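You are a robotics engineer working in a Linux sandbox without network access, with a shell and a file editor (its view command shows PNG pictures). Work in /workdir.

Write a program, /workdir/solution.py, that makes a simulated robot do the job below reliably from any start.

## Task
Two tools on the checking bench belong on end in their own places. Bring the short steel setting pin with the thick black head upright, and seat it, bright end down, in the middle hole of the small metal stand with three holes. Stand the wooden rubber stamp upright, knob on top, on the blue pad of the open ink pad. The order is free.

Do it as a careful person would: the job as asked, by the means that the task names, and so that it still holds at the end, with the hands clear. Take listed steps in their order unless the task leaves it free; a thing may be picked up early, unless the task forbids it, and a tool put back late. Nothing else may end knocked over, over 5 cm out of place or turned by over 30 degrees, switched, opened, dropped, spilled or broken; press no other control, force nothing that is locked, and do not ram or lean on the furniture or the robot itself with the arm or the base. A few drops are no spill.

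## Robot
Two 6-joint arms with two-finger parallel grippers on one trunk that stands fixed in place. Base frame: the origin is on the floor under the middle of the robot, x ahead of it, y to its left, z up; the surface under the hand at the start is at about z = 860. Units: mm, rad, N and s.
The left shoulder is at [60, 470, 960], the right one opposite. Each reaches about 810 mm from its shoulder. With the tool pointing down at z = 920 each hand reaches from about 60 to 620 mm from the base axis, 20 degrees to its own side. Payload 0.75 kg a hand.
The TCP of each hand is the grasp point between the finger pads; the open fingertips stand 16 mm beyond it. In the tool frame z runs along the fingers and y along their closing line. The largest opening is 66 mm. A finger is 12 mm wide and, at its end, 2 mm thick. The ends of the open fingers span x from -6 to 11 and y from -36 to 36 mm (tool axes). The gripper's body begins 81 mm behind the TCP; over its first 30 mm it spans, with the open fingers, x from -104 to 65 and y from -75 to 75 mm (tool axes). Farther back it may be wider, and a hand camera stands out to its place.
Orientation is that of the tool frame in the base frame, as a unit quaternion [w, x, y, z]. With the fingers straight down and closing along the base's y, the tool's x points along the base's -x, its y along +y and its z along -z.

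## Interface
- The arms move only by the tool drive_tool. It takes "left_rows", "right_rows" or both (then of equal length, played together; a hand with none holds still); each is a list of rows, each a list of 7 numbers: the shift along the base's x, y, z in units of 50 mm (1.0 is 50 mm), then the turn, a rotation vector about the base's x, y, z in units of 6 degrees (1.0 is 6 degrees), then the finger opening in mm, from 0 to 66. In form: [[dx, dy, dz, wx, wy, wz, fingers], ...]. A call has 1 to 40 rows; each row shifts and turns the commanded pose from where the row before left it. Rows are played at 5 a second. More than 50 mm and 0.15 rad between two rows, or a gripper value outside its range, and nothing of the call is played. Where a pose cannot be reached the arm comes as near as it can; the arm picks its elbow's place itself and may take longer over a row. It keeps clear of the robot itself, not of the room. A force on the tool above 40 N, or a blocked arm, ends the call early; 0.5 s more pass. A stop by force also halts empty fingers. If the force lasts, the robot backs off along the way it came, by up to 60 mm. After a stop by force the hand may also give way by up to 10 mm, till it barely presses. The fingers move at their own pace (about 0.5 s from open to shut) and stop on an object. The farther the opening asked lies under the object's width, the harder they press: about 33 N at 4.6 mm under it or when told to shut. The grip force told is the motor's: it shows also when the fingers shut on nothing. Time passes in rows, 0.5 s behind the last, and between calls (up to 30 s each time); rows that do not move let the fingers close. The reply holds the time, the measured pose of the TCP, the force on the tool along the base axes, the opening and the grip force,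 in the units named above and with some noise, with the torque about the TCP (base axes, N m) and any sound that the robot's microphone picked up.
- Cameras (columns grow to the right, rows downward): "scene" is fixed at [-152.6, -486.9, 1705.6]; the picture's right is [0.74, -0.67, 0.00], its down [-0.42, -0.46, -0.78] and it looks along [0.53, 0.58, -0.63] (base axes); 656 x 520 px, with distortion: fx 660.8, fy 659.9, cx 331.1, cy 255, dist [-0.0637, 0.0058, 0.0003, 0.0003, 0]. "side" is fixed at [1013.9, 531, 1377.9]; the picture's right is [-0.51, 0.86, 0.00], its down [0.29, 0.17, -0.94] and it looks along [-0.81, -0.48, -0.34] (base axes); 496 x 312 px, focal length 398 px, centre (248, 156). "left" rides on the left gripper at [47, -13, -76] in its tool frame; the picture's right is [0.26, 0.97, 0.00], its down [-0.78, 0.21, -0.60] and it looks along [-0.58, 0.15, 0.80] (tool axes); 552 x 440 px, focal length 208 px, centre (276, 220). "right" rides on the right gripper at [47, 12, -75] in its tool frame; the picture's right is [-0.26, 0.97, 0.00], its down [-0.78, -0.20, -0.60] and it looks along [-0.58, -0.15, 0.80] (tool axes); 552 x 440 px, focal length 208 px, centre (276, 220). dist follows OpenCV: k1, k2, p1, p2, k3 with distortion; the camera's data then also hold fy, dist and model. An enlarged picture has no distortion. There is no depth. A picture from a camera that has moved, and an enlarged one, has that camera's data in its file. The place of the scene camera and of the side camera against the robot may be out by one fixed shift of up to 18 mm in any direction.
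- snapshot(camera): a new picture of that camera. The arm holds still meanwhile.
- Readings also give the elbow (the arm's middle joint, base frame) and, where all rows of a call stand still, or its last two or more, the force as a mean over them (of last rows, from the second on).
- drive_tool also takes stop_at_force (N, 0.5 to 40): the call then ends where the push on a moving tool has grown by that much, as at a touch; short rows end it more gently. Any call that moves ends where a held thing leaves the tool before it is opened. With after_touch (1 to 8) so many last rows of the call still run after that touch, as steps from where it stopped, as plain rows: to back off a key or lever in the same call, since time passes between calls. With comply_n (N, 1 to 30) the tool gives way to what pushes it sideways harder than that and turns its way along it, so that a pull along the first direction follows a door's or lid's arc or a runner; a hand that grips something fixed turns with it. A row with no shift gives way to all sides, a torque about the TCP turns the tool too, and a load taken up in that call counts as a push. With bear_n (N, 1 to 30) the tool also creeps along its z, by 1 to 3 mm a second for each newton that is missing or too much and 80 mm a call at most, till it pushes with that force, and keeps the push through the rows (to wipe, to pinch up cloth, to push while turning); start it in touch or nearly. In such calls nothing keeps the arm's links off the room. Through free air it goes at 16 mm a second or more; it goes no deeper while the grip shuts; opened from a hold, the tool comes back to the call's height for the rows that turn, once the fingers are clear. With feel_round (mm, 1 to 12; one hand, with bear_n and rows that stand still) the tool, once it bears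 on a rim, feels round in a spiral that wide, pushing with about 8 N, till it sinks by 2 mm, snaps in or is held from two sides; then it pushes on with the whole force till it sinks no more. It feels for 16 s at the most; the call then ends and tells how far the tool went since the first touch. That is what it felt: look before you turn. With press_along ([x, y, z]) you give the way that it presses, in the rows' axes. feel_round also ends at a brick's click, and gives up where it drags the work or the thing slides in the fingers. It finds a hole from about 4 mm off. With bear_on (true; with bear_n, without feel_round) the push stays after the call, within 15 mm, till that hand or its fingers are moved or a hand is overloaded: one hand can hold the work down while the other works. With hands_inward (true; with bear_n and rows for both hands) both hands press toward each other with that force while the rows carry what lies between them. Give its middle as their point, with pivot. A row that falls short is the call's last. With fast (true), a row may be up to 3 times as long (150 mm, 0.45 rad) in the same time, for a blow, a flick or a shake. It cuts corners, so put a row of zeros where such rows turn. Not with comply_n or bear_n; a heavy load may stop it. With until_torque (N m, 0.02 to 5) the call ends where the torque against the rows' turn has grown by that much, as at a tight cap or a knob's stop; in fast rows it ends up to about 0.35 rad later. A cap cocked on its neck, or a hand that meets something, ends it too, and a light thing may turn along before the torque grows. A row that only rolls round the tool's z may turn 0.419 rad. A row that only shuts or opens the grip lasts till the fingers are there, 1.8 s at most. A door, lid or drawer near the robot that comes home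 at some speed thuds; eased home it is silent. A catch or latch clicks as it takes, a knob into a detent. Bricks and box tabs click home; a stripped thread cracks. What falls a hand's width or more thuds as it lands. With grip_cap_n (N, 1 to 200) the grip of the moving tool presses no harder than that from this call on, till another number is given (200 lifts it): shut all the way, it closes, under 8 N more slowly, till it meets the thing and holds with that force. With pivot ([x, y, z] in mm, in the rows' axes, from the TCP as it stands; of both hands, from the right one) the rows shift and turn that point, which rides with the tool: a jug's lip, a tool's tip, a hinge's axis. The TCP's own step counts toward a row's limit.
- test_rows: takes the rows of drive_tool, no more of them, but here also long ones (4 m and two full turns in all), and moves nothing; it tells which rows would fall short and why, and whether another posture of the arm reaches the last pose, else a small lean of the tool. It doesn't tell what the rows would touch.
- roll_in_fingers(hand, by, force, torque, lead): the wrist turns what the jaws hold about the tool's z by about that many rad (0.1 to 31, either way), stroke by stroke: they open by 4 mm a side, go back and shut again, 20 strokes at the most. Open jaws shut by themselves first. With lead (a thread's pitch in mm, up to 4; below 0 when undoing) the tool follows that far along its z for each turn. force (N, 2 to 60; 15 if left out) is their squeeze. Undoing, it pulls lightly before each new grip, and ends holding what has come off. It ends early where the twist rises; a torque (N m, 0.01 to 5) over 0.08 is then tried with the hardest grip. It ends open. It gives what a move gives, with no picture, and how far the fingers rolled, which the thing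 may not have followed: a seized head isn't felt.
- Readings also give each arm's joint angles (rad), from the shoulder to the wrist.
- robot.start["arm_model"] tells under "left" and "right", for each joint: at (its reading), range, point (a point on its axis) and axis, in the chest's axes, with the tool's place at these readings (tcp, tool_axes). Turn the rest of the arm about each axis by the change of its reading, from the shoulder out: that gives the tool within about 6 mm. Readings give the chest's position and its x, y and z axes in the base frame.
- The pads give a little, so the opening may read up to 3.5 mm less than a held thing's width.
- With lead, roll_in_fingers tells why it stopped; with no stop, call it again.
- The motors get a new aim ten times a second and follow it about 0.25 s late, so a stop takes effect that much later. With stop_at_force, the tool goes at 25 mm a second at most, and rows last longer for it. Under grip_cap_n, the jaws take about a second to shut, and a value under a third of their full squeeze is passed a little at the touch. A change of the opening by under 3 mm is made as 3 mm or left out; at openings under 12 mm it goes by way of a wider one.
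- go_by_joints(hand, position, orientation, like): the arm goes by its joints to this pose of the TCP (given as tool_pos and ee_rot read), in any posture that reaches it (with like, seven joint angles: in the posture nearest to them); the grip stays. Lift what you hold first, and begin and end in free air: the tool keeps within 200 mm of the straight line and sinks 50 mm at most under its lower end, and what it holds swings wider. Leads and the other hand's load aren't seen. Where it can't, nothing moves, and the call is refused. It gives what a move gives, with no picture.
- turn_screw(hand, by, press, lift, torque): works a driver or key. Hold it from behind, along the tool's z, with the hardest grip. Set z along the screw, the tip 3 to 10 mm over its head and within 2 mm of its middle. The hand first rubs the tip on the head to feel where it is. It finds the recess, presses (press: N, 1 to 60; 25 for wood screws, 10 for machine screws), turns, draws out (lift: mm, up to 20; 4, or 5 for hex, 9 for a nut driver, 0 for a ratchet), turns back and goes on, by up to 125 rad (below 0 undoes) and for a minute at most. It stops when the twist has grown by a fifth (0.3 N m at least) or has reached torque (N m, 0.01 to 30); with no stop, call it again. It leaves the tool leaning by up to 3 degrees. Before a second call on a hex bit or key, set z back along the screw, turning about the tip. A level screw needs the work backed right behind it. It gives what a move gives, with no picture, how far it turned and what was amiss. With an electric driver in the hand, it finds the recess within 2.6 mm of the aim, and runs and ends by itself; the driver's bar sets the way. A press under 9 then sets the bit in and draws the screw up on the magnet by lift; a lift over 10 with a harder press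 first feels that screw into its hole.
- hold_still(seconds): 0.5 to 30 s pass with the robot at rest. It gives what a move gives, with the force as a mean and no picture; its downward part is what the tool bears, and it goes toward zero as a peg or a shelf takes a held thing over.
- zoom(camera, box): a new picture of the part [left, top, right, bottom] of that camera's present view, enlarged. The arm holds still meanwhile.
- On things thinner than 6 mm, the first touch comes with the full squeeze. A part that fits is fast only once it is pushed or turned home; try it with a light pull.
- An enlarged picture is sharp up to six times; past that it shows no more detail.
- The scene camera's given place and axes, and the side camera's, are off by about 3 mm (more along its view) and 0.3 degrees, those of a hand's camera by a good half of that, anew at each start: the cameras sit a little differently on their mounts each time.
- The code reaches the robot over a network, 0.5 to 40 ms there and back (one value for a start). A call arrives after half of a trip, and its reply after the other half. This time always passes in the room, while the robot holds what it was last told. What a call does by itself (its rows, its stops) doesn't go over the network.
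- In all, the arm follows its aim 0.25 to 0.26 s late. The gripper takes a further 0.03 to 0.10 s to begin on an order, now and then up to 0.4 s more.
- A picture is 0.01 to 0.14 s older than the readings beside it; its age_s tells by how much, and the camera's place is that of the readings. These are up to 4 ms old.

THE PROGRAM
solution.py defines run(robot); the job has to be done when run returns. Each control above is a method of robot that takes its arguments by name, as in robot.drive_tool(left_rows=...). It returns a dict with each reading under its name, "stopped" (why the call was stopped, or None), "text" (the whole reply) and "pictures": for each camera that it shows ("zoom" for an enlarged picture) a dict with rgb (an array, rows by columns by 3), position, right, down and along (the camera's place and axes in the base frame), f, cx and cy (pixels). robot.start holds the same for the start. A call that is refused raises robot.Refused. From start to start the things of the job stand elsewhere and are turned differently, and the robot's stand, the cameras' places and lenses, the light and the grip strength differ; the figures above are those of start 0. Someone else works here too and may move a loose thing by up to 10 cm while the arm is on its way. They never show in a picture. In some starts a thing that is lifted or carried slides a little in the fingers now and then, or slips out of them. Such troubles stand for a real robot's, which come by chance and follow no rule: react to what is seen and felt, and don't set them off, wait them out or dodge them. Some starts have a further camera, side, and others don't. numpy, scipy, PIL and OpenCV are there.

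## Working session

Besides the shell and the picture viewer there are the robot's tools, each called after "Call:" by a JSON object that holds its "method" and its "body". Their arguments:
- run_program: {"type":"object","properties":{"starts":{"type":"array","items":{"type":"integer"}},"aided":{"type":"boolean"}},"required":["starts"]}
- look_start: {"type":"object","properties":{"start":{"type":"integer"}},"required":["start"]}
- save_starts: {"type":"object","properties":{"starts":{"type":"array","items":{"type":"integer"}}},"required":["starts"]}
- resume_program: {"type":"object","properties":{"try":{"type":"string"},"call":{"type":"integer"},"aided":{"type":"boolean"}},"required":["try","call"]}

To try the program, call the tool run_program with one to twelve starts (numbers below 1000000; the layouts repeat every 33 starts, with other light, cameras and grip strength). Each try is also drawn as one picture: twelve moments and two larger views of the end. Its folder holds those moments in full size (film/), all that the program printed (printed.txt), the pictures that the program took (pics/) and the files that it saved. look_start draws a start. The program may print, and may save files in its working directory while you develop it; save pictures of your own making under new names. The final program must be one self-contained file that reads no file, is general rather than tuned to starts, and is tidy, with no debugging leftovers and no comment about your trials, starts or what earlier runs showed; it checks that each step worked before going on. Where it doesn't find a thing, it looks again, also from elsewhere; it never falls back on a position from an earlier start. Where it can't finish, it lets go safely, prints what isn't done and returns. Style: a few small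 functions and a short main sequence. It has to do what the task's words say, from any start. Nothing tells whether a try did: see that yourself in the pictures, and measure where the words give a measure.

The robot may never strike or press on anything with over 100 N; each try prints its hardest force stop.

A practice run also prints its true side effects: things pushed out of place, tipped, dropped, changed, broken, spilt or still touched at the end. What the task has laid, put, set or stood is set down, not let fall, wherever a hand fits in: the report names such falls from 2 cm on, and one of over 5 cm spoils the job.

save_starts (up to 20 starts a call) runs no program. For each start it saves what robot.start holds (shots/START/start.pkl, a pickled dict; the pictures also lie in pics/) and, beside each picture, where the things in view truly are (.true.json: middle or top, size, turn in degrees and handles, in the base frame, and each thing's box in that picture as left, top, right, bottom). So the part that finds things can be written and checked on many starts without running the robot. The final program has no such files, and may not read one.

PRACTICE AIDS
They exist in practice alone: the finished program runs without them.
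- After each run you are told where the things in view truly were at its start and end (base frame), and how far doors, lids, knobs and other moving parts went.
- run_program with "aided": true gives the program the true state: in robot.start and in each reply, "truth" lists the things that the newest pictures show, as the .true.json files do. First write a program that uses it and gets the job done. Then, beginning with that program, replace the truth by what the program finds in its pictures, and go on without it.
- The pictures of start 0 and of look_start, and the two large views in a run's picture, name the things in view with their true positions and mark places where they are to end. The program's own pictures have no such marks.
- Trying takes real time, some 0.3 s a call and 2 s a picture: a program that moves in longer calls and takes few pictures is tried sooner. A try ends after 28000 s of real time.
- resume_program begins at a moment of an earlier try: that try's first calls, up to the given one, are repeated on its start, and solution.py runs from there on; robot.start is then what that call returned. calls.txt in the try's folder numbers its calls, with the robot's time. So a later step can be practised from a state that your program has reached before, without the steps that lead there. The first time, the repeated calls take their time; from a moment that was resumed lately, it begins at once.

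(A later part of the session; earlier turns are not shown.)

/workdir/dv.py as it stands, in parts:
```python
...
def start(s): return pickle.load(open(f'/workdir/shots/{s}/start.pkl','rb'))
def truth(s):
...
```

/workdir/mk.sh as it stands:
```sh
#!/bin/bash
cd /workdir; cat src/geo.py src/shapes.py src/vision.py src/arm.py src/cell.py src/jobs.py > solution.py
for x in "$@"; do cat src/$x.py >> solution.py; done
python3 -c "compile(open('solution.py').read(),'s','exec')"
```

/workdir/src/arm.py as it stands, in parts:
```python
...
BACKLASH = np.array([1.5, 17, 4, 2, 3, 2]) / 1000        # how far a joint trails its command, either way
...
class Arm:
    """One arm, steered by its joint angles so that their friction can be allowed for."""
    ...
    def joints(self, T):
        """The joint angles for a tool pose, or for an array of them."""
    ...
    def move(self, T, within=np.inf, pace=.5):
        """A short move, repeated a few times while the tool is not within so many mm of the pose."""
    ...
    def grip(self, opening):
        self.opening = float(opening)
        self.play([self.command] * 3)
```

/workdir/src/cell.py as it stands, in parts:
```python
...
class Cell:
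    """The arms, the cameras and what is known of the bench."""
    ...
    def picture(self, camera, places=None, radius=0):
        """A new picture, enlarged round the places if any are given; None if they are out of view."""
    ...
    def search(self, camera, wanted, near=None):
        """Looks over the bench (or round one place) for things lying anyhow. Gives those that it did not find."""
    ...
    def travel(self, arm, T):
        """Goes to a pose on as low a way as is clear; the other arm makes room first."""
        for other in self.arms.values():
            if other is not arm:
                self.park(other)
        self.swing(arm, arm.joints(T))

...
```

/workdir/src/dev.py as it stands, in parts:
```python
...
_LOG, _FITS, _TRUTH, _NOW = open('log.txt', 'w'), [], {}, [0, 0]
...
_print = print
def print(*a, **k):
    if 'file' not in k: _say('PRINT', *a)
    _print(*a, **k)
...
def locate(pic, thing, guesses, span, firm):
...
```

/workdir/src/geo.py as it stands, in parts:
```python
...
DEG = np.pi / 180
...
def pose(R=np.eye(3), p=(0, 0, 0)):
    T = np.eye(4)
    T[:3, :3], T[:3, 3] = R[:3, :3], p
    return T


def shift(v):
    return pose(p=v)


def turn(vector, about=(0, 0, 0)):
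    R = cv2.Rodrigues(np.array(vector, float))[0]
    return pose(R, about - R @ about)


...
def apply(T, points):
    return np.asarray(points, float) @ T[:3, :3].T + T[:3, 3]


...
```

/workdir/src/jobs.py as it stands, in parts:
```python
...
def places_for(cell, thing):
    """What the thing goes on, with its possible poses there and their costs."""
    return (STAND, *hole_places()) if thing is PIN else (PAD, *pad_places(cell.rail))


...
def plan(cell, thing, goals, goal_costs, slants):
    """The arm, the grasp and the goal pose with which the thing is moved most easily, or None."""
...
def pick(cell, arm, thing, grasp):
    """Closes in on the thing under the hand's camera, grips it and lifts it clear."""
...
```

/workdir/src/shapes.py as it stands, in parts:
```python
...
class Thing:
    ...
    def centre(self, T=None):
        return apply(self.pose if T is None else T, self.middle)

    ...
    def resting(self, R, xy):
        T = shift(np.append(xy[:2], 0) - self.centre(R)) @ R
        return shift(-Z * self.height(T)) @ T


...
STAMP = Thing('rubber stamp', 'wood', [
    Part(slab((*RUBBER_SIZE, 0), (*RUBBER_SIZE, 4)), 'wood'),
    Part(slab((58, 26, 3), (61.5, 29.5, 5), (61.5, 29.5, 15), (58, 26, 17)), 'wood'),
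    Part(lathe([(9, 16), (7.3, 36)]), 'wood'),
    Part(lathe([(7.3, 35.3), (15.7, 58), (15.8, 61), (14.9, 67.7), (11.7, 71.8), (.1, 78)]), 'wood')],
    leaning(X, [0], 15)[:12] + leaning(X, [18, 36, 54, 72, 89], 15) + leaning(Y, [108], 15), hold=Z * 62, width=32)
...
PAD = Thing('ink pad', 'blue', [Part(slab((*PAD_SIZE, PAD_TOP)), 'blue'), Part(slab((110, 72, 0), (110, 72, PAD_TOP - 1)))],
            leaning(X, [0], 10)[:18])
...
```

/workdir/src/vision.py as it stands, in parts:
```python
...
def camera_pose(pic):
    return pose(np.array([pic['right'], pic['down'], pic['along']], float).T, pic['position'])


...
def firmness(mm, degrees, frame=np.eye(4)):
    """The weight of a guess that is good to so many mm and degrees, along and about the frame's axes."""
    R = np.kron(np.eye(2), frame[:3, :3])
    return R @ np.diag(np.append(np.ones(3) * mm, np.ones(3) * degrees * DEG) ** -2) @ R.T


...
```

```bash
cd /workdir && ls runs && ls runs/011_start2 runs/011_start2/film && cut -c1-230 runs/011_start2/log.txt
```

```text
003_start0
004_start0
005_start0
006_start0
007_start0
007_start2
008_start0
008_start2
009_start2
010_start2
011_start2
runs/011_start2:
calls.txt
film
film.png
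fits.pkl
log.txt
pics
printed.txt
solution.py

runs/011_start2/film:
00_0s.png
01_11s.png
02_26s.png
03_40s.png
04_56s.png
05_69s.png
06_94s.png
07_105s.png
08_120s.png
09_140s.png
10_156s.png
11_167s.png
[  2   0.0]   fit#0 examine g pin q=0.63 c=[474.3 -71.7 864.6] tilt 92 moved [20.3 10.3 -6.4] 90deg true [484.0, -69.0, 871.0] tilt 90 yaw -89.0
[  3   0.0]   fit#1 examine stamp q=0.61 c=[483.3  66.4 895.4] tilt 43 moved [ 9.3 -7.6 -3.6] 98deg true [492.0, 70.0, 897.0] tilt 43 yaw -90.0
[  4   0.0]   fit#2 examine stand q=0.63 c=[ 420.7 -226.3  876.4] tilt 1 moved [-1.3 -0.3 -2.6] 90deg true [430.0, -220.0, 879.0] tilt 0 yaw -90.0
[  5   0.0]   fit#3 examine k pad q=0.67 c=[425.4 296.6 865.2] tilt 1 moved [ 5.4 -7.4 -1.8] 162deg true [434.0, 301.0, 874.0] tilt None yaw -18.0
[  7  13.2] swing right to [ 436.8  -76.  1007.4] z [ 34.   0. -94.] q [ 0.9  0.5  1.  -0.3  1.4  0.9] err [-1.5  0.5 -9.4] rail 505.0
[  9  13.2]   fit#4 examine g pin q=0.15 c=[ 445.2 -219.8  895.8] tilt 85 moved [  7.2 -19.8  24.8] 66deg true [484.0, -69.0, 871.0] tilt 90 yaw -89.0
[ 10  13.2]   fit#5 examine g pin q=0.00 c=[466.2 -74.6 882.2] tilt 90 moved [28.2 -2.6 11.2] 90deg true [484.0, -69.0, 871.0] tilt 90 yaw -89.0
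[ 12  13.2]   fit#6 examine g pin q=0.30 c=[377.1 -40.6 868. ] tilt 90 moved [-4.9 -6.6 -3. ] 82deg true [484.0, -69.0, 871.0] tilt 90 yaw -89.0
[ 13  16.0] swing right to [ 363.3  -42.3 1010.6] z [ 17.  -0. -98.] q [ 1.   0.5  1.  -0.1  1.5  1. ] err [ 0.7 -0.4 -9.1] rail 399.0
[ 15  16.0]   fit#7 examine g pin q=0.70 c=[482.7 -70.1 866.8] tilt 91 moved [40.7  1.9 -4.2] 88deg true [484.0, -69.0, 871.0] tilt 90 yaw -89.0
[ 16  17.9] grip right 50 -> 49.9
[ 17  26.5] swing right to [428.9 -72.  910.6] z [ 58.   2. -81.] q [ 1.   0.5  1.5 -0.7  0.9 -1.8] err [ -1.3   0.5 -10.5] rail 509.0
[ 18  26.5]   fit#8 track g pin q=0.64 c=[484.2 -72.4 867.9] tilt 89 moved [ 1.5 -2.3  1.2] 2deg true [484.0, -69.0, 871.0] tilt 90 yaw -89.0
[ 21  30.0] move right to [445.7 -73.7 892.7] err [ 0.3 -0.1 -1.8] 0.2deg F [-3.8 -6.4  2.4] gap 49.9
[ 22  30.0]   fit#9 track g pin q=0.68 c=[484.6 -73.1 866.7] tilt 87 moved [ 0.3 -0.7 -1.2] 2deg true [484.0, -69.0, 871.0] tilt 90 yaw -89.0
[ 26  34.9] move right to [460.  -73.9 871.4] err [-0.1  1.4  1. ] 0.2deg F [-7.2 -3.8 10.5] gap 49.9
[ 27  34.9]   fit#10 track g pin q=0.65 c=[484.8 -73.1 869.2] tilt 87 moved [0.2 0.1 2.5] 0deg true [484.0, -69.0, 871.0] tilt 90 yaw -89.0
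[ 28  36.4] grip right 0 -> 21.1
[ 29  39.5] move right to [422.  -77.  876.1] err [ 4.5 -1.5 -3.9] 0.4deg F [11.7 14.7 -1.5] gap 21.1
[ 30  41.2] move right to [426.5 -78.5 907.2] err [ -3.4  -0.4 -10.8] 1.2deg F [  0.1  -0.1 -10.9] gap 21.1
[ 31  41.2]   fit#11 track_load g pin q=0.66 c=[446.8 -78.4 893.9] tilt 89 moved [-2.   0.7  0.7] 2deg true [446.0, -75.0, 895.0] tilt 89 yaw -90.0
[ 33  50.8] swing right to [ 339.  -227.7  993.6] z [ 64.  -0. -77.] q [ 1.  -0.2  2.1 -0.8  0.9  1.4] err [-1.2  0.4  8.9] rail 509.0
[ 34  50.8]   fit#12 track_load g pin q=0.56 c=[ 334.6 -227.9  979.8] tilt 15 moved [ 0.3  0.  -0.1] 0deg true [337.0, -223.0, 981.0] tilt 14 yaw 79.0
[ 35  50.8]   fit#13 track stand q=0.65 c=[ 427.1 -226.   875.5] tilt 0 moved [ 5.8  1.6 -4.4] 1deg true [430.0, -220.0, 879.0] tilt 0 yaw -90.0
[ 36  54.9] swing right to [ 424.7 -224.8  977. ] z [ 84.  -0. -54.] q [ 0.9  0.   2.1 -1.4  0.7  1.9] err [-2.2 -0.5  6.1] rail 509.0
[ 38  56.9] move right to [ 424.8 -224.4  970. ] err [-0.1 -0.8 -1.3] 0.3deg F [ 6.4  5.8 -7.6] gap 21.1
[ 39  56.9]   fit#14 track stand q=0.65 c=[ 428.3 -227.7  877.7] tilt 1 moved [ 1.2 -1.7  2.1] 1deg true [430.0, -220.0, 879.0] tilt 0 yaw -90.0
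[ 39  56.9]   fit#15 track_load g pin q=0.59 c=[ 428.1 -226.5  946. ] tilt 1 moved [ 0.  -0.1  0. ] 0deg true [429.0, -219.0, 948.0] tilt 1 yaw 79.0
[ 39  56.9] SIGHT (array([ 0.4,  0.4, 34.8]), np.True_)
[ 40  58.6] move right to [ 427.1 -225.9  965.1] err [-0.8 -0.5 -1.1] 0.5deg F [-9.1 -8.3 -0.6] gap 21.1
[ 41  58.6]   fit#16 track stand q=0.66 c=[ 428.1 -227.8  876.9] tilt 1 moved [-0.2 -0.1 -0.8] 0deg true [430.0, -220.0, 879.0] tilt 0 yaw -90.0
[ 41  58.6]   fit#17 track_load g pin q=0.62 c=[ 429.2 -227.7  941. ] tilt 2 moved [-0.  0.  0.] 0deg true [430.0, -221.0, 943.0] tilt 0 yaw 79.0
[ 41  58.6] SIGHT (array([-0.9, -0.1, 30.7]), np.True_)
[ 42  61.6] move right to [ 426.9 -226.   951.3] err [ 0.5 -0.1  1.5] 0.3deg F [0.6 0.8 5.3] gap 21.1
[ 43  61.6]   fit#18 track stand q=0.69 c=[ 428.6 -227.9  877.2] tilt 1 moved [ 0.5 -0.   0.3] 0deg true [430.0, -220.0, 879.0] tilt 0 yaw -90.0
[ 43  61.6]   fit#19 track_load g pin q=0.59 c=[ 430.6 -227.1  929.8] tilt 1 moved [ 0.1 -0.1  0. ] 0deg true [431.0, -220.0, 932.0] tilt 0 yaw 78.0
[ 43  61.6] SIGHT (array([ 0.1, -1.4, 19.1]), np.True_)
[ 44  66.2] move right to [ 426.6 -226.2  930.6] err [1.2 0.5 3. ] 0.1deg F [-0.1  2.4  8.2] gap 21.1
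[ 45  66.2]   fit#20 track stand q=0.69 c=[ 429.8 -228.   877.5] tilt 1 moved [ 1.2 -0.1  0.3] 0deg true [431.0, -220.0, 879.0] tilt 0 yaw -90.0
[ 45  66.2]   fit#21 track_load g pin q=0.52 c=[ 430.4 -226.8  911. ] tilt 2 moved [-0.5 -0.1 -0.1] 1deg true [431.0, -219.0, 913.0] tilt 0 yaw 78.0
[ 45  66.2] SIGHT (array([ 0.6,  0.4, -0. ]), np.True_)
[ 46  68.8] grip right 50 -> 49.9
[ 47  72.4] move right to [ 381.8 -224.6  974.1] err [ 0.8  1.3 -0.2] 0.8deg F [ 9.6 10.1 -5.6] gap 49.9
[ 48  72.4]   fit#22 track stand q=0.70 c=[ 428.4 -228.6  876.2] tilt 1 moved [-1.4 -0.6 -1.3] 0deg true [431.0, -220.0, 879.0] tilt 0 yaw -90.0
[ 49  72.4]   fit#23 track g pin q=0.52 c=[ 434.  -227.4  907.6] tilt 2 moved [ 3.6 -0.7 -3.3] 0deg true [431.0, -219.0, 912.0] tilt 0 yaw 79.0
[ 49  72.4] PRINT setting pin True
[ 51  85.0] swing right to [ 280. -470. 1150.] z [   0.    0. -100.] q [ 0.  -0.4  1.7  0.   1.9  0. ] err [-1.2 -1.7  3.1] rail 509.0
[ 53  96.7] swing left to [ 445.1   64.8 1032.6] z [ 34.   0. -94.] q [-0.9  0.6  0.8  0.3  1.5 -0.9] err [ -2.8  -0.4 -13.2] rail 509.0
[ 55  96.7]   fit#24 examine stamp q=0.57 c=[490.3  61.8 895.4] tilt 45 moved [-31.7  -2.2  -3.6] 99deg true [492.0, 70.0, 897.0] tilt 43 yaw -90.0
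[ 56  99.0] grip left 60 -> 60.1
[ 57 101.0] swing left to [493.1  66.  967.2] z [ 30.  -5. -95.] q [-0.8  0.7  0.8  0.2  1.4 -0.9] err [ 1.4 -0.4 -1.5] rail 515.0
[ 58 101.0]   fit#25 track stamp q=0.60 c=[492.4  62.8 896.6] tilt 45 moved [2.1 1.  1.2] 1deg true [492.0, 70.0, 897.0] tilt 43 yaw -90.0
[ 59 102.6] move left to [503.   66.4 944.5] err [ 0.2 -0.1 -2.7] 0.4deg F [-0.1 -0.6  5. ] gap 60.1
[ 60 102.6]   fit#26 track stamp q=0.59 c=[491.8  64.3 896.7] tilt 45 moved [-0.6  1.5  0.1] 0deg true [492.0, 70.0, 897.0] tilt 43 yaw -90.0
[ 64 106.8] move left to [509.7  66.4 920.8] err [0.4 0.3 0.9] 0.2deg F [-7.8  9.7 -5.6] gap 60.1
[ 65 106.8]   fit#27 track stamp q=0.59 c=[491.7  65.2 897.7] tilt 45 moved [-0.   0.9  1. ] 0deg true [492.0, 70.0, 897.0] tilt 43 yaw -90.0
[ 66 108.3] grip left 0 -> 29.6
[ 67 111.5] move left to [476.6  65.  957. ] err [ 0.6  0.1 -9.8] 0.9deg F [ 19.5 -20.3  -0.3] gap 29.6
[ 68 111.5]   fit#28 track_load stamp q=0.56 c=[458.1  63.  922.8] tilt 46 moved [-0.4 -0.5 -0.5] 2deg true [458.0, 68.0, 923.0] tilt 43 yaw -92.0
[ 70 124.1] swing left to [447.2 373.5 981.7] z [-17. -62. -77.] q [ 0.1  0.3  1.6 -0.7  1.5  2. ] err [ 1.8 -0.2 10.4] rail 515.0
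[ 71 124.1]   fit#29 track_load stamp q=0.31 c=[453.  382.3 962.6] tilt 17 moved [1.8 1.7 0.5] 8deg true [453.0, 382.0, 961.0] tilt 19 yaw 152.0
[ 72 124.1]   fit#30 track k pad q=0.34 c=[440.  299.8 871.1] tilt 1 moved [14.   5.8  3.1] 3deg true [434.0, 301.0, 874.0] tilt None yaw -18.0
[ 74 139.3] swing left to [437.9 303.  973. ] z [ 25.  79. -57.] q [-0.8  0.5  1.5  0.8  1.7 -2.3] err [-1.7 -0.3  0.9] rail 515.0
[ 78 143.2] move left to [437.8 303.2 962. ] err [0.8 0.2 2.5] 0.7deg F [ 7.1 -8.2 -5.5] gap 28.5
[ 79 143.2]   fit#31 track k pad q=0.00 c=[438.  291.5 868. ] tilt 1 moved [-2.  -8.4 -3.1] 0deg true [434.0, 301.0, 874.0] tilt None yaw -18.0
[ 79 143.2]   fit#32 track_load stamp q=0.38 c=[439.5 300.8 932.7] tilt 4 moved [-1.9 -0.  -0.6] 5deg true [440.0, 300.0, 939.0] tilt 6 yaw -22.0
[ 79 143.2] SIGHT (array([ 3.1,  0.4, 15.8]), np.False_)
[ 83 148.1] move left to [437.1 303.8 955.4] err [ 0.4 -2.   1.2] 0.5deg F [-0.5  1.   0.5] gap 27.3
[ 84 148.1]   fit#33 track k pad q=0.00 c=[435.8 296.4 864.1] tilt 1 moved [-4.2 -3.4 -7. ] 0deg true [434.0, 301.0, 874.0] tilt None yaw -18.0
[ 84 148.1]   fit#34 track_load stamp q=0.32 c=[439.7 298.  924.6] tilt 2 moved [-0.7 -0.7 -0.3] 3deg true [441.0, 297.0, 931.0] tilt 4 yaw -26.0
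[ 84 148.1] SIGHT (array([0.9, 1.3, 7.5]), np.False_)
[ 85 151.6] move left to [436.9 305.8 943.4] err [ 0.6 -1.3  2.5] 0.7deg F [ 12.3 -12.9  -4.6] gap 27.3
[ 86 151.6]   fit#35 track k pad q=0.10 c=[441.9 297.5 871. ] tilt 1 moved [ 2.  -2.3 -0. ] 0deg true [434.0, 301.0, 874.0] tilt None yaw -18.0
[ 86 151.6]   fit#36 track_load stamp q=0.35 c=[440.5 298.8 914.4] tilt 1 moved [-0.2 -0.2 -0. ] 1deg true [442.0, 298.0, 921.0] tilt 1 yaw -25.0
[ 86 151.6] SIGHT (array([-0.8,  2.1, -2.7]), np.False_)
[ 87 153.3] grip left 60 -> 60.5
[ 88 156.0] move left to [421.3 264.  989.2] err [0.2 1.1 1. ] 0.6deg F [-8.6 11.7 -1.7] gap 60.5
[ 89 156.0]   fit#37 track k pad q=0.34 c=[432.3 296.  856.6] tilt 2 moved [ -7.7  -3.8 -14.5] 3deg true [434.0, 301.0, 874.0] tilt None yaw -18.0
[ 90 156.0]   fit#38 track stamp q=0.00 c=[441.3 305.  913.4] tilt 2 moved [ 0.8  6.2 -1. ] 0deg true [413.0, 226.0, 880.0] tilt 103 yaw -18.0
[ 90 156.0] PRINT rubber stamp True
[ 92 166.8] swing left to [ 280.  470. 1150.] z [   0.    0. -100.] q [ 0.  -0.4  1.7  0.   1.9  0. ] err [-2.9  0.1  8.7] rail 515.0
```

```bash
cd /workdir && sed -n 80,92p runs/011_start2/calls.txt | cut -c1-250; cat runs/011_start2/printed.txt | head -20; cp solution.py solution_011.py.bak; cat > solution.py <<'E'
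import numpy as np
def tr(r):
    for t in r.get('truth') or []:
        if t['name']=='rubber stamp': return t.get('centre'),t.get('tilt'),t.get('yaw')
def look(robot,tag):
    r=robot.zoom(camera='side',box=[150,120,400,280]) if 'side' in robot.start['pictures'] else robot.snapshot(camera='scene')
    r=robot.snapshot(camera='left'); print(tag,tr(r))
def run(robot):
    print(robot.start.keys())
    look(robot,'start')
    for o in (60,):
        r=robot.drive_tool(left_rows=[[0,0,0,0,0,0,o]]*3); print(r['left_finger_gap'],r['left_tool_pos'],r['text'][-200:])
        look(robot,o)
    r=robot.hold_still(seconds=1); look(robot,'still')
E
```

```text
80 145.3 s drive_tool
81 146.2 s drive_tool
82 147.2 s drive_tool
83 148.1 s drive_tool
84 148.1 s zoom
85 151.6 s drive_tool
86 151.6 s zoom
87 153.3 s drive_tool
88 156.0 s drive_tool
89 156.0 s zoom
90 156.3 s zoom
91 165.1 s drive_tool
92 166.8 s drive_tool
setting pin True
rubber stamp True
```

Call:
{"method": "resume_program", "body": {"try": "011_start2", "call": 86, "aided": true}}

```text
start 2: the program ran to its end; ended at 155 s after 8 calls; force stops 0; side effects: none; picture: runs/012_start2/film.png
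truly, at the start (base frame, mm): setting pin middle [484.0, -69.0, 871.0], turned -89.0 degrees; middle pin stand hole top [430.0, -220.0, 872.0], turned -90.0 degrees; rubber stamp middle [492.0, 70.0, 897.0], turned -90.0 degrees; ink pad top [434.0, 301.0, 874.0], turned -18.0 degrees; ink pad middle [445.0, 335.0, 868.0], turned -18.0 degrees; left battery catch middle [650.0, -558.0, 1077.0], turned to 0.0 degrees (shut 0.0, open 50.0); battery pack middle [650.0, -590.0, 1096.0], turned -90.0 degrees; right battery catch middle [650.0, -622.0, 1077.0], turned to 0.0 degrees (shut 0.0, open 50.0); pin stand middle [430.0, -220.0, 879.0], turned -90.0 degrees; scanner tool head middle [649.0, -592.0, 965.0], turned -90.0 degrees; left bench drawer middle [398.0, 397.0, 741.0], slid to 0.0 (shut 0.0, open 360.0)
truly, at the end (base frame, mm): setting pin middle [431.0, -219.0, 912.0], turned 79.0 degrees; middle pin stand hole top [431.0, -220.0, 872.0], turned -90.0 degrees; rubber stamp middle [438.0, 297.0, 913.0], turned -26.0 degrees; ink pad top [434.0, 301.0, 874.0], turned -18.0 degrees; ink pad middle [445.0, 335.0, 868.0], turned -18.0 degrees; spare flat rail middle [562.0, 100.0, 895.0], turned -90.0 degrees; spare box rail middle [685.0, 100.0, 924.0], turned -90.0 degrees; left battery catch middle [650.0, -558.0, 1077.0], turned to 0.0 degrees (shut 0.0, open 50.0); battery pack middle [650.0, -590.0, 1096.0], turned -90.0 degrees; right battery catch middle [650.0, -622.0, 1077.0], turned to 0.0 degrees (shut 0.0, open 50.0); pin stand middle [431.0, -220.0, 879.0], turned -90.0 degrees; scanner tool head middle [649.0, -592.0, 965.0], turned -90.0 degrees
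truly, parts that move: left battery catch turns from 0 (shut) to 50 (open) degrees: 0 at the start, 0 to 0 on the way, 0 at the end; right battery catch turns from 0 (shut) to 50 (open) degrees: 0 at the start, 0 to 0 on the way, 0 at the end; left bench drawer slides from 0 (shut) to 360 (open) mm: 0 at the start, 0 to 0 on the way, 0 at the end; right bench drawer slides from 0 (shut) to 360 (open) mm: 0 at the start, 0 to 0 on the way, 0 at the end
dict_keys(['stopped', 'text', 't', 'left_tool_pos', 'left_ee_rot', 'left_force', 'left_ft_torque', 'left_finger_gap', 'left_finger_force', 'left_joint angles', 'left_elbow', 'right_tool_pos', 'right_ee_rot', 'right_force', 'right_ft_torque', 'right_finger_gap', 'right_finger_force', 'right_joint angles', 'right_elbow', 'chest position', 'chest axes', '1.58 times; it has an f, cx and cy of its own', 'truth', 'pictures', 'arm_model'])
start ([442.0, 298.0, 921.0], 1, -25.0)
60.5 [437.0, 304.8, 946.3] 
right_elbow: [-15.1, -468.9, 1257.1]
left joints allow a turn about the tool's z of: [5.411, -0.524]
chest position: [0.1, -0.1, 960.1]
chest axes: [[1.0, 0.0, 0.0], [0.0, 1.0, 0.0], [0.0, 0.0, 1.0]]
60 ([438.0, 297.0, 913.0], 0, -26.0)
still ([438.0, 297.0, 913.0], 0, -26.0)
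```

```bash
cd /workdir && ls runs/012_start2/pics runs/011_start2/pics | tail -40 | head -60; cat tile.py; python3 tile.py v/a.jpg 3 520 runs/012_start2/pics/*left*.png runs/012_start2/pics/*zoom*.png
```

```text
065_zoom.json
065_zoom.png
069_zoom.json
069_zoom.png
071_zoom.json
071_zoom.png
077_zoom.json
077_zoom.png
081_zoom.json
081_zoom.png
085_zoom.json
085_zoom.png
086_zoom.json
086_zoom.png
095_zoom.json
095_zoom.png
101_zoom.json
101_zoom.png
103_zoom.json
103_zoom.png
107_zoom.json
107_zoom.png
108_zoom.json
108_zoom.png

runs/012_start2/pics:
105_zoom.json
105_zoom.png
106_scene.json
106_scene.png
107_left.json
107_left.png
109_scene.json
109_scene.png
110_left.json
110_left.png
112_scene.json
112_scene.png
113_left.json
113_left.png
import sys,cv2,numpy as np
def tile(files,out,cols=3,w=None):
    ims=[cv2.imread(f) if isinstance(f,str) else f for f in files]
    if w: ims=[cv2.resize(i,(w,int(i.shape[0]*w/i.shape[1])),interpolation=cv2.INTER_AREA if w<i.shape[1] else cv2.INTER_CUBIC) for i in ims]
    H=max(i.shape[0] for i in ims);W=max(i.shape[1] for i in ims)
    rows=(len(ims)+cols-1)//cols
    o=np.zeros((rows*H,cols*W,3),np.uint8)
    for k,i in enumerate(ims):
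        y,x=k//cols*H,k%cols*W
        o[y:y+i.shape[0],x:x+i.shape[1]]=i
        if isinstance(files[k],str): cv2.putText(o,files[k].split('/')[-1][:-4],(x+4,y+16),0,.5,(0,255,255),1)
    cv2.imwrite(out,o,[1,90])
if __name__=='__main__':
    tile(sys.argv[4:],sys.argv[1],int(sys.argv[2]),int(sys.argv[3]))
```

```bash
cd /workdir && python3 tile.py v/a.jpg 3 520 runs/012_start2/pics/107_left.png runs/012_start2/pics/110_left.png runs/012_start2/pics/109_scene.png runs/011_start2/pics/107_zoom.png runs/011_start2/pics/108_zoom.png runs/011_start2/film/10_156s.png
```

```text
(no output)
```

View /workdir/v/a.jpg

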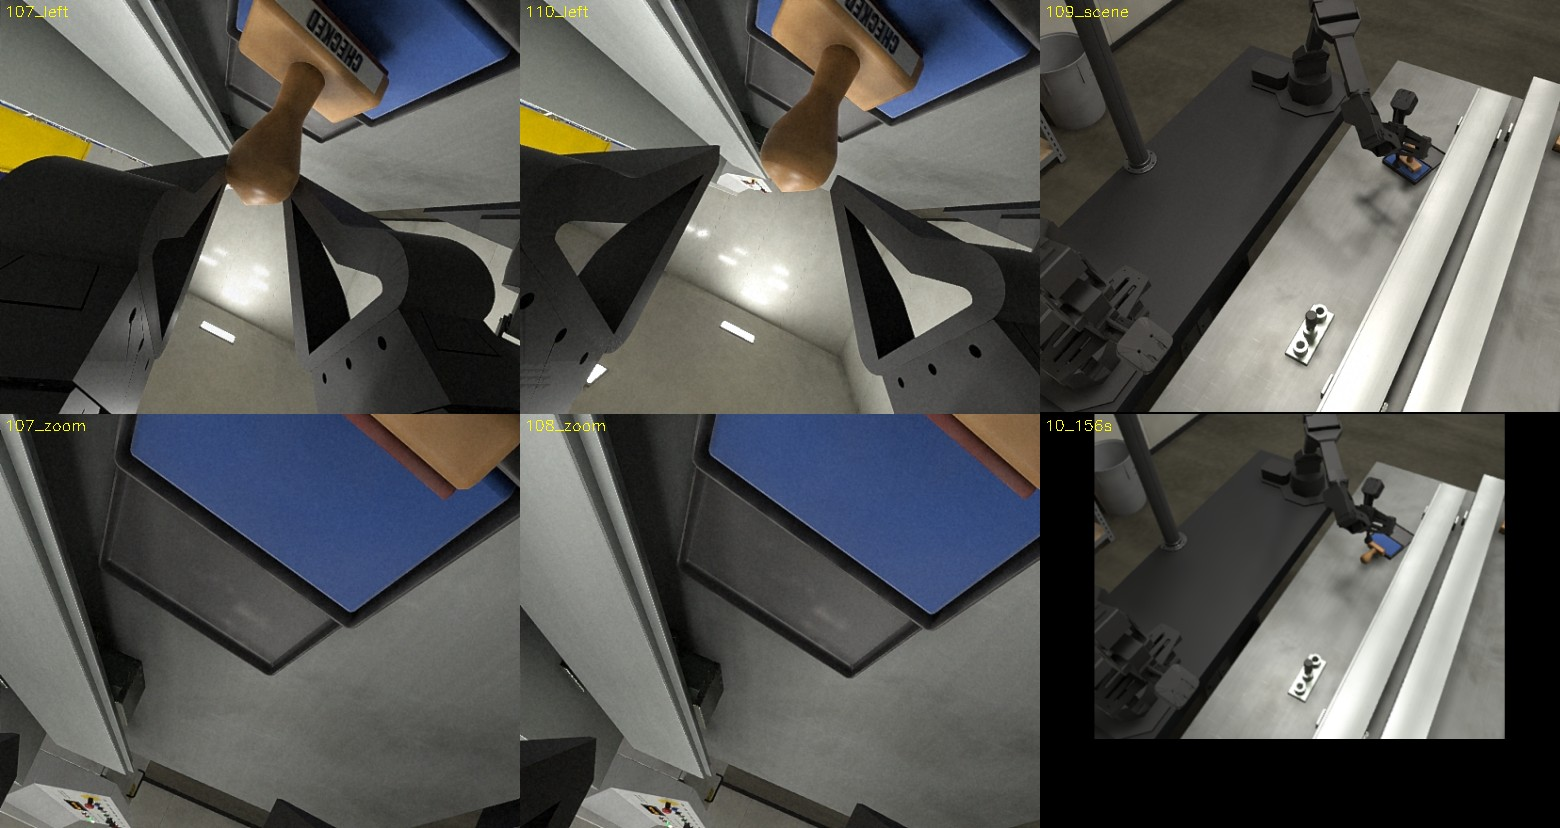

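```bash
cd /workdir && cat src/geo.py src/shapes.py src/vision.py src/arm.py > solution.py; cat >> solution.py <<'E'
np.set_printoptions(suppress=True, precision=1, linewidth=200)
def tr(r):
    for t in r.get('truth') or []:
        if t['name']=='rubber stamp': return t.get('centre'),t.get('tilt'),t.get('yaw')
def run(robot):
    pic=robot.snapshot(camera='left')
    robot.start['pictures']=pic['pictures']
    arm=Arm(robot,'left'); arm.opening=60
    R=arm.pose
    ch=arm.joints(pose(R,(436.9,305.8,943.4)))-arm.joints(pose(R,(437.5,301.8,956.6)))
    arm.lag=-np.sign(ch)*BACKLASH; arm.command=arm.q-arm.lag
    goal=shift(10 * Z) @ arm.pose @ shift(-Z * 55)
    print('dq mrad',(arm.joints(goal)-arm.q)*1000,'last',ch*1000)
    T0=arm.pose.copy()
    play=arm.play
    def chunk(commands):
        print(len(commands))
        for i in range(0,len(commands),2):
            play(commands[i:i+2]); r=robot.snapshot(camera='left'); print(i,apply(inv(T0),arm.pose[:3,3]),tr(r))
    arm.play=chunk
    arm.move(goal)
E
```

```text
(no output)
```

Call:
{"method": "resume_program", "body": {"try": "011_start2", "call": 87, "aided": true}}

```text
start 2: the program ran to its end; ended at 159 s after 13 calls; force stops 0; side effects: rubber stamp was let fall 2 cm into its place; picture: runs/013_start2/film.png
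truly, at the start (base frame, mm): setting pin middle [484.0, -69.0, 871.0], turned -89.0 degrees; middle pin stand hole top [430.0, -220.0, 872.0], turned -90.0 degrees; rubber stamp middle [492.0, 70.0, 897.0], turned -90.0 degrees; ink pad top [434.0, 301.0, 874.0], turned -18.0 degrees; ink pad middle [445.0, 335.0, 868.0], turned -18.0 degrees; left battery catch middle [650.0, -558.0, 1077.0], turned to 0.0 degrees (shut 0.0, open 50.0); battery pack middle [650.0, -590.0, 1096.0], turned -90.0 degrees; right battery catch middle [650.0, -622.0, 1077.0], turned to 0.0 degrees (shut 0.0, open 50.0); pin stand middle [430.0, -220.0, 879.0], turned -90.0 degrees; scanner tool head middle [649.0, -592.0, 965.0], turned -90.0 degrees; left bench drawer middle [398.0, 397.0, 741.0], slid to 0.0 (shut 0.0, open 360.0)
truly, at the end (base frame, mm): setting pin middle [431.0, -219.0, 912.0], turned 79.0 degrees; middle pin stand hole top [431.0, -220.0, 872.0], turned -90.0 degrees; rubber stamp middle [413.0, 226.0, 880.0], turned -18.0 degrees; ink pad top [434.0, 301.0, 874.0], turned -18.0 degrees; ink pad middle [445.0, 335.0, 868.0], turned -18.0 degrees; spare flat rail middle [562.0, 100.0, 895.0], turned -90.0 degrees; spare box rail middle [685.0, 100.0, 924.0], turned -90.0 degrees; left battery catch middle [650.0, -558.0, 1077.0], turned to 0.0 degrees (shut 0.0, open 50.0); battery pack middle [650.0, -590.0, 1096.0], turned -90.0 degrees; right battery catch middle [650.0, -622.0, 1077.0], turned to 0.0 degrees (shut 0.0, open 50.0); pin stand middle [431.0, -220.0, 879.0], turned -90.0 degrees
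truly, parts that move: left battery catch turns from 0 (shut) to 50 (open) degrees: 0 at the start, 0 to 0 on the way, 0 at the end; right battery catch turns from 0 (shut) to 50 (open) degrees: 0 at the start, 0 to 0 on the way, 0 at the end; left bench drawer slides from 0 (shut) to 360 (open) mm: 0 at the start, 0 to 0 on the way, 0 at the end
dq mrad [ -86.6    2.2 -159.8  -29.3  166.4   59.3] last [  5.4  10.3  32.1   2.2 -32.3 -27.8]
11
0 [-1.6 -1.6 -6. ] ([414.0, 229.0, 881.0], 105, -19.0)
2 [ -3.8  -3.  -18.3] ([413.0, 228.0, 880.0], 103, -18.0)
4 [ -5.5  -3.2 -30.6] ([413.0, 226.0, 880.0], 103, -18.0)
6 [ -7.1  -3.7 -42.6] ([413.0, 226.0, 880.0], 103, -18.0)
8 [ -9.3  -4.3 -56.4] ([413.0, 226.0, 880.0], 103, -18.0)
10 [-10.9  -4.5 -62.8] ([413.0, 226.0, 880.0], 103, -18.0)
```

```bash
cd /workdir && export OMP_NUM_THREADS=1 && python3 - <<'E'
from dv import *
for s in S:
    t=truth(s); a=t['rubber stamp']; p=t['setting pin']
    print(s,'side' in start(s)['pictures'],'stamp',a['centre'],a['tilt'],a['yaw'],'pin',p['centre'],p['tilt'],p['yaw'],'stand',t['pin stand']['centre'][:2],'pad',t['ink pad']['top'][:2],t['ink pad']['yaw'])
E
```

```text
0 True stamp [492.0, 70.0, 897.0] 43 -90.0 pin [484.0, -69.0, 871.0] 90 -89.0 stand [430.0, -220.0] pad [382.0, 286.0] 51.0
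2 True stamp [492.0, 70.0, 897.0] 43 -90.0 pin [484.0, -69.0, 871.0] 90 -89.0 stand [430.0, -220.0] pad [434.0, 301.0] -18.0
3 True stamp [542.0, 70.0, 897.0] 43 -90.0 pin [534.0, -69.0, 871.0] 90 -89.0 stand [480.0, -220.0] pad [376.0, 195.0] -2.0
4 True stamp [542.0, 70.0, 897.0] 43 -90.0 pin [534.0, -69.0, 871.0] 90 -89.0 stand [480.0, -220.0] pad [311.0, 172.0] -99.0
6 True stamp [492.0, 70.0, 897.0] 43 -90.0 pin [484.0, -69.0, 871.0] 90 -89.0 stand [430.0, -220.0] pad [292.0, 294.0] -67.0
8 True stamp [542.0, 70.0, 897.0] 43 -90.0 pin [534.0, -69.0, 871.0] 90 -89.0 stand [480.0, -220.0] pad [467.0, 341.0] -30.0
9 True stamp [524.0, 51.0, 899.0] 0 171.0 pin [534.0, -69.0, 871.0] 90 -89.0 stand [480.0, -220.0] pad [526.0, 133.0] 75.0
10 True stamp [542.0, 70.0, 897.0] 43 -90.0 pin [534.0, -69.0, 871.0] 90 -89.0 stand [480.0, -220.0] pad [391.0, 225.0] 10.0
11 True stamp [492.0, 70.0, 897.0] 43 -90.0 pin [484.0, -69.0, 871.0] 90 -89.0 stand [430.0, -220.0] pad [278.0, 207.0] -90.0
12 True stamp [480.0, 19.0, 893.0] 56 -91.0 pin [484.0, -119.0, 871.0] 90 -89.0 stand [430.0, -270.0] pad [332.0, 78.0] -104.0
13 True stamp [542.0, 70.0, 897.0] 43 -90.0 pin [534.0, -69.0, 871.0] 90 -89.0 stand [480.0, -220.0] pad [458.0, 279.0] 147.0
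14 True stamp [492.0, 70.0, 897.0] 43 -90.0 pin [484.0, -69.0, 871.0] 90 -89.0 stand [430.0, -220.0] pad [453.0, 347.0] 129.0
15 True stamp [492.0, 20.0, 897.0] 43 -90.0 pin [484.0, -119.0, 871.0] 90 -89.0 stand [430.0, -270.0] pad [490.0, 211.0] 110.0
16 True stamp [542.0, 120.0, 897.0] 43 -90.0 pin [534.0, -19.0, 871.0] 90 -89.0 stand [np.float64(480.0), np.float64(-170.0)] pad [395.0, 257.0] -65.0
17 True stamp [492.0, 20.0, 897.0] 43 -90.0 pin [484.0, -119.0, 871.0] 90 -89.0 stand [430.0, -270.0] pad [345.0, 232.0] -136.0
18 True stamp [492.0, 120.0, 897.0] 43 -90.0 pin [484.0, -19.0, 871.0] 90 -89.0 stand [430.0, -170.0] pad [343.0, 241.0] 29.0
19 True stamp [492.0, 20.0, 897.0] 43 -90.0 pin [484.0, -119.0, 871.0] 90 -89.0 stand [430.0, -270.0] pad [467.0, 172.0] 142.0
20 True stamp [492.0, 70.0, 897.0] 43 -90.0 pin [484.0, -69.0, 871.0] 90 -89.0 stand [430.0, -220.0] pad [357.0, 184.0] -2.0
22 True stamp [542.0, 120.0, 897.0] 43 -90.0 pin [534.0, -19.0, 871.0] 90 -89.0 stand [np.float64(480.0), np.float64(-170.0)] pad [499.0, 388.0] 118.0
23 True stamp [502.0, 54.0, 900.0] 30 -104.0 pin [484.0, -69.0, 871.0] 90 -89.0 stand [430.0, -220.0] pad [421.0, 199.0] -171.0
25 True stamp [492.0, 70.0, 897.0] 43 -90.0 pin [484.0, -69.0, 871.0] 90 -89.0 stand [430.0, -220.0] pad [423.0, 366.0] 100.0
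26 True stamp [542.0, 20.0, 897.0] 43 -90.0 pin [534.0, -119.0, 871.0] 90 -89.0 stand [480.0, -270.0] pad [458.0, 252.0] -20.0
27 True stamp [542.0, 70.0, 897.0] 43 -90.0 pin [534.0, -69.0, 871.0] 90 -89.0 stand [480.0, -220.0] pad [425.0, 279.0] -140.0
28 True stamp [492.0, 70.0, 897.0] 43 -90.0 pin [484.0, -69.0, 871.0] 90 -89.0 stand [430.0, -220.0] pad [316.0, 289.0] -143.0
29 True stamp [542.0, 70.0, 897.0] 43 -90.0 pin [534.0, -69.0, 871.0] 90 -89.0 stand [480.0, -220.0] pad [366.0, 170.0] 178.0
30 True stamp [485.0, 77.0, 895.0] 50 -72.0 pin [484.0, -69.0, 871.0] 90 -89.0 stand [430.0, -220.0] pad [522.0, 168.0] -167.0
32 True stamp [492.0, 20.0, 897.0] 43 -90.0 pin [484.0, -119.0, 871.0] 90 -89.0 stand [430.0, -270.0] pad [331.0, 297.0] -68.0
```

```bash
cd /workdir && cat > src/exp.py <<'E'

def resumed(robot):
    pics={}
    for c in ('scene','side','left','right'):
        try: pics.update(robot.snapshot(camera=c)['pictures'])
        except robot.Refused: pass
    robot.start['pictures']=pics
    return Cell(robot)
def show(cell,arm,tag):
    thing,held=arm.load
    pic=cell.picture(arm.side,[thing.centre(arm.pose@held)],thing.radius+15)
    tool=camera_pose(pic)@inv(arm.mount)
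    guesses=[tool@turn(v*DEG,GRIP)@held for v in (0*X,10*Y,-10*Y,10*Z,-10*Z,10*X,-10*X)]
    q,T=locate(pic,thing,guesses,12,firmness((5,3,5),(10,10,10),tool))
    H=inv(tool)@T; arm.load=thing,H
    _print(tag,f't {_NOW[0]:.0f} q {q:.2f} gap {arm.gap} F {arm.robot.last.get(arm.side+"_finger_force")} hold',apply(H,thing.hold),'axis',(100*H[:3,2]).round(),'x',(100*H[:3,0]).round())
def _run(robot):
    global GRIP
    GRIP=np.array(EXP['grip']); STAMP.hold=Z*EXP['hold']
    cell=resumed(robot); arm=cell.arms['left']; arm.opening=60; cell.rail=515
    cell.search('left',[STAMP],np.array([490,65,890]))
    PAD.pose=PAD.resting(turn(Z*-18*DEG),np.array([434,298,0]))
    target,places,costs=places_for(cell,STAMP)
    arm,grasp,goal=plan(cell,STAMP,target.pose@places,costs,EXP['slants'])
    if EXP['cap']: robot.drive_tool(left_rows=[[0]*6+[60]],grip_cap_n=EXP['cap'])
    pick(cell,arm,STAMP,grasp)
    show(cell,arm,'lifted')
    cell.travel(arm,shift(Z*40)@goal@grasp); show(cell,arm,'carried')
    for _ in range(2):
        robot.hold_still(seconds=15); arm.grip(0); show(cell,arm,'waited')
EXP=dict(grip=(0,0,0.),hold=61,cap=0,slants=(0,62))
E
./mk.sh dev exp
```

```text
(no output)
```

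Call:
{"method": "resume_program", "body": {"try": "011_start2", "call": 56, "aided": true}}

```text
start 2: the program ran to its end; ended at 124 s after 32 calls; force stops 1, the hardest at 40 N; side effects: none; picture: runs/014_start2/film.png
truly, at the start (base frame, mm): setting pin middle [484.0, -69.0, 871.0], turned -89.0 degrees; middle pin stand hole top [430.0, -220.0, 872.0], turned -90.0 degrees; rubber stamp middle [492.0, 70.0, 897.0], turned -90.0 degrees; ink pad top [434.0, 301.0, 874.0], turned -18.0 degrees; ink pad middle [445.0, 335.0, 868.0], turned -18.0 degrees; left battery catch middle [650.0, -558.0, 1077.0], turned to 0.0 degrees (shut 0.0, open 50.0); battery pack middle [650.0, -590.0, 1096.0], turned -90.0 degrees; right battery catch middle [650.0, -622.0, 1077.0], turned to 0.0 degrees (shut 0.0, open 50.0); pin stand middle [430.0, -220.0, 879.0], turned -90.0 degrees; scanner tool head middle [649.0, -592.0, 965.0], turned -90.0 degrees; left bench drawer middle [398.0, 397.0, 741.0], slid to 0.0 (shut 0.0, open 360.0)
truly, at the end (base frame, mm): setting pin middle [431.0, -219.0, 912.0], turned 79.0 degrees; middle pin stand hole top [431.0, -220.0, 872.0], turned -90.0 degrees; rubber stamp middle [492.0, 70.0, 897.0], turned -90.0 degrees; ink pad top [434.0, 301.0, 874.0], turned -18.0 degrees; spare flat rail middle [562.0, 100.0, 895.0], turned -90.0 degrees; spare box rail middle [685.0, 100.0, 924.0], turned -90.0 degrees; ink pad middle [445.0, 335.0, 868.0], turned -18.0 degrees; middle bench drawer middle [398.0, -120.0, 741.0], slid to 0.0 (shut 0.0, open 360.0); pin stand middle [431.0, -220.0, 879.0], turned -90.0 degrees; left battery catch middle [650.0, -558.0, 1077.0], turned to 0.0 degrees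 (shut 0.0, open 50.0); battery pack middle [650.0, -590.0, 1096.0], turned -90.0 degrees; right battery catch middle [650.0, -622.0, 1077.0], turned to 0.0 degrees (shut 0.0, open 50.0); cross rail middle [935.0, 80.0, 875.0], turned -88.0 degrees; scanner tool head middle [649.0, -592.0, 965.0], turned -90.0 degrees
truly, parts that move: left battery catch turns from 0 (shut) to 50 (open) degrees: 0 at the start, 0 to 0 on the way, 0 at the end; right battery catch turns from 0 (shut) to 50 (open) degrees: 0 at the start, 0 to 0 on the way, 0 at the end; left bench drawer slides from 0 (shut) to 360 (open) mm: 0 at the start, 0 to 0 on the way, 0 at the end; right bench drawer slides from 0 (shut) to 360 (open) mm: 0 at the start, 0 to 0 on the way, 0 at the end; middle bench drawer slides from 0 (shut) to 360 (open) mm: 0 at the start, 0 to 0 on the way, 0 at the end
  r = f(*a, **k); _say(report(r, *a, **k)); return r
  File "solution.py", line 439, in move
    self.follow([q], pace, boost)
    ~~~~~~~~~~~^^^^^^^^^^^^^^^^^^
  File "solution.py", line 430, in follow
    self.play(commands)
    ~~~~~~~~~^^^^^^^^^^
  File "solution.py", line 418, in play
    raise Trouble(f'the {self.side} arm stopped short ({reply["stopped"] or "it did not follow"})')
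<run_path>.Trouble: the left arm stopped short (stopped in row 2 (left hand): the force on the tool passed its limit at 40 N (the readings are from after the stop); the commanded pose is now the measured one)
```

```bash
cd /workdir && cut -c1-330 runs/014_start2/log.txt | head -30; ls runs/014_start2/pics; python3 tile.py v/a.jpg 3 520 $(ls runs/014_start2/pics/*zoom.png | tail -5) runs/014_start2/film/11*
```

```text
[  6   0.0]   fit#0 examine stamp q=0.58 c=[490.3  61.5 895.2] tilt 45 moved [-31.7  -2.5  -3.8] 99deg true [492.0, 70.0, 897.0] tilt 43 yaw -90.0
[  7 102.0] grip left 60 -> 60.1
[  8 103.8] swing left to [490.7  65.3 958.4] z [ 30.  -5. -95.] q [-0.8  0.7  0.8  0.2  1.3 -0.9] err [ 0.3 -0.5 -6.6] rail 517.0
[  9 103.8]   fit#1 track stamp q=0.60 c=[491.7  64.4 896. ] tilt 45 moved [1.4 2.9 0.8] 1deg true [492.0, 70.0, 897.0] tilt 43 yaw -90.0
[ 13 108.3] move left to [500.   67.2 935.3] err [ 0.7  1.1 -1. ] 0.4deg F [ 2.5 -1.7 -7.3] gap 60.1
[ 14 108.3]   fit#2 track stamp q=0.60 c=[491.8  64.9 898. ] tilt 45 moved [0.1 0.5 2. ] 0deg true [492.0, 70.0, 897.0] tilt 43 yaw -90.0
[ 18 112.6] move left to [507.3  66.4 913.5] err [0.2 0.  2.4] 0.5deg F [-6.3  4.1 14.7] gap 60.5
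[ 19 112.6]   fit#3 track stamp q=0.61 c=[492.2  65.5 897.4] tilt 45 moved [ 0.4  0.6 -0.6] 1deg true [492.0, 70.0, 897.0] tilt 43 yaw -90.0
[ 23 116.5] move left to [507.6  67.1 913.1] err [-0.1 -0.6  2.4] 0.3deg F [-21.2  15.   18.5] gap 60.8
[ 24 116.5]   fit#4 track stamp q=0.60 c=[492.   65.5 896.9] tilt 44 moved [-0.2 -0.  -0.5] 0deg true [492.0, 70.0, 897.0] tilt 43 yaw -90.0
[ 28 120.4] move left to [507.3  67.  912.7] err [ 0.3 -0.4  2.9] 0.6deg F [-3.  -3.4 28.4] gap 60.5
[ 29 120.4]   fit#5 track stamp q=0.60 c=[492.3  65.6 896.9] tilt 45 moved [ 0.3  0.1 -0.1] 0deg true [492.0, 70.0, 897.0] tilt 43 yaw -90.0
[ 32 123.6] STOPPED stopped in row 2 (left hand): the force on the tool passed its limit at 40 N (the readings are from after the stop); the commanded pose is now the measured one | t: 123.6
left_tool_pos: [507.0, 66.6, 916.0]
left_ee_rot: [0.152, -0.017, 0.988, -0.031]
left_force: [0.5, -3.1, 3.0]
left_ft_torque: [0.02, -0.11, 0.05]
left_finger_gap: 60.5
left_finger_force: 0.6
left_joint angles: [0.792, 0.773, 0.0, 0.888, -0.187, 1.229, 0.867]
left_elbow: [236.9, 290.9, 1132.8]
right_tool_pos: [277.1, -471.8, 1156.4]
right_ee_rot: [0.019, -0.004, 1.0, 0.003]
right_force: [-2
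[ 32 123.6] Traceback (most recent call last):
  File "solution.py", line 863, in run
    _run(_Spy(robot))
    ~~~~^^^^^^^^^^^^^
  File "solution.py", line 893, in _run
    pick(cell,arm,STAMP,grasp)
070_scene.json
070_scene.png
071_side.json
071_side.png
072_left.json
072_left.png
073_right.json
073_right.png
074_left.json
074_left.png
075_zoom.json
075_zoom.png
078_zoom.json
078_zoom.png
084_zoom.json
084_zoom.png
090_zoom.json
090_zoom.png
095_zoom.json
095_zoom.png
101_zoom.json
101_zoom.png
```

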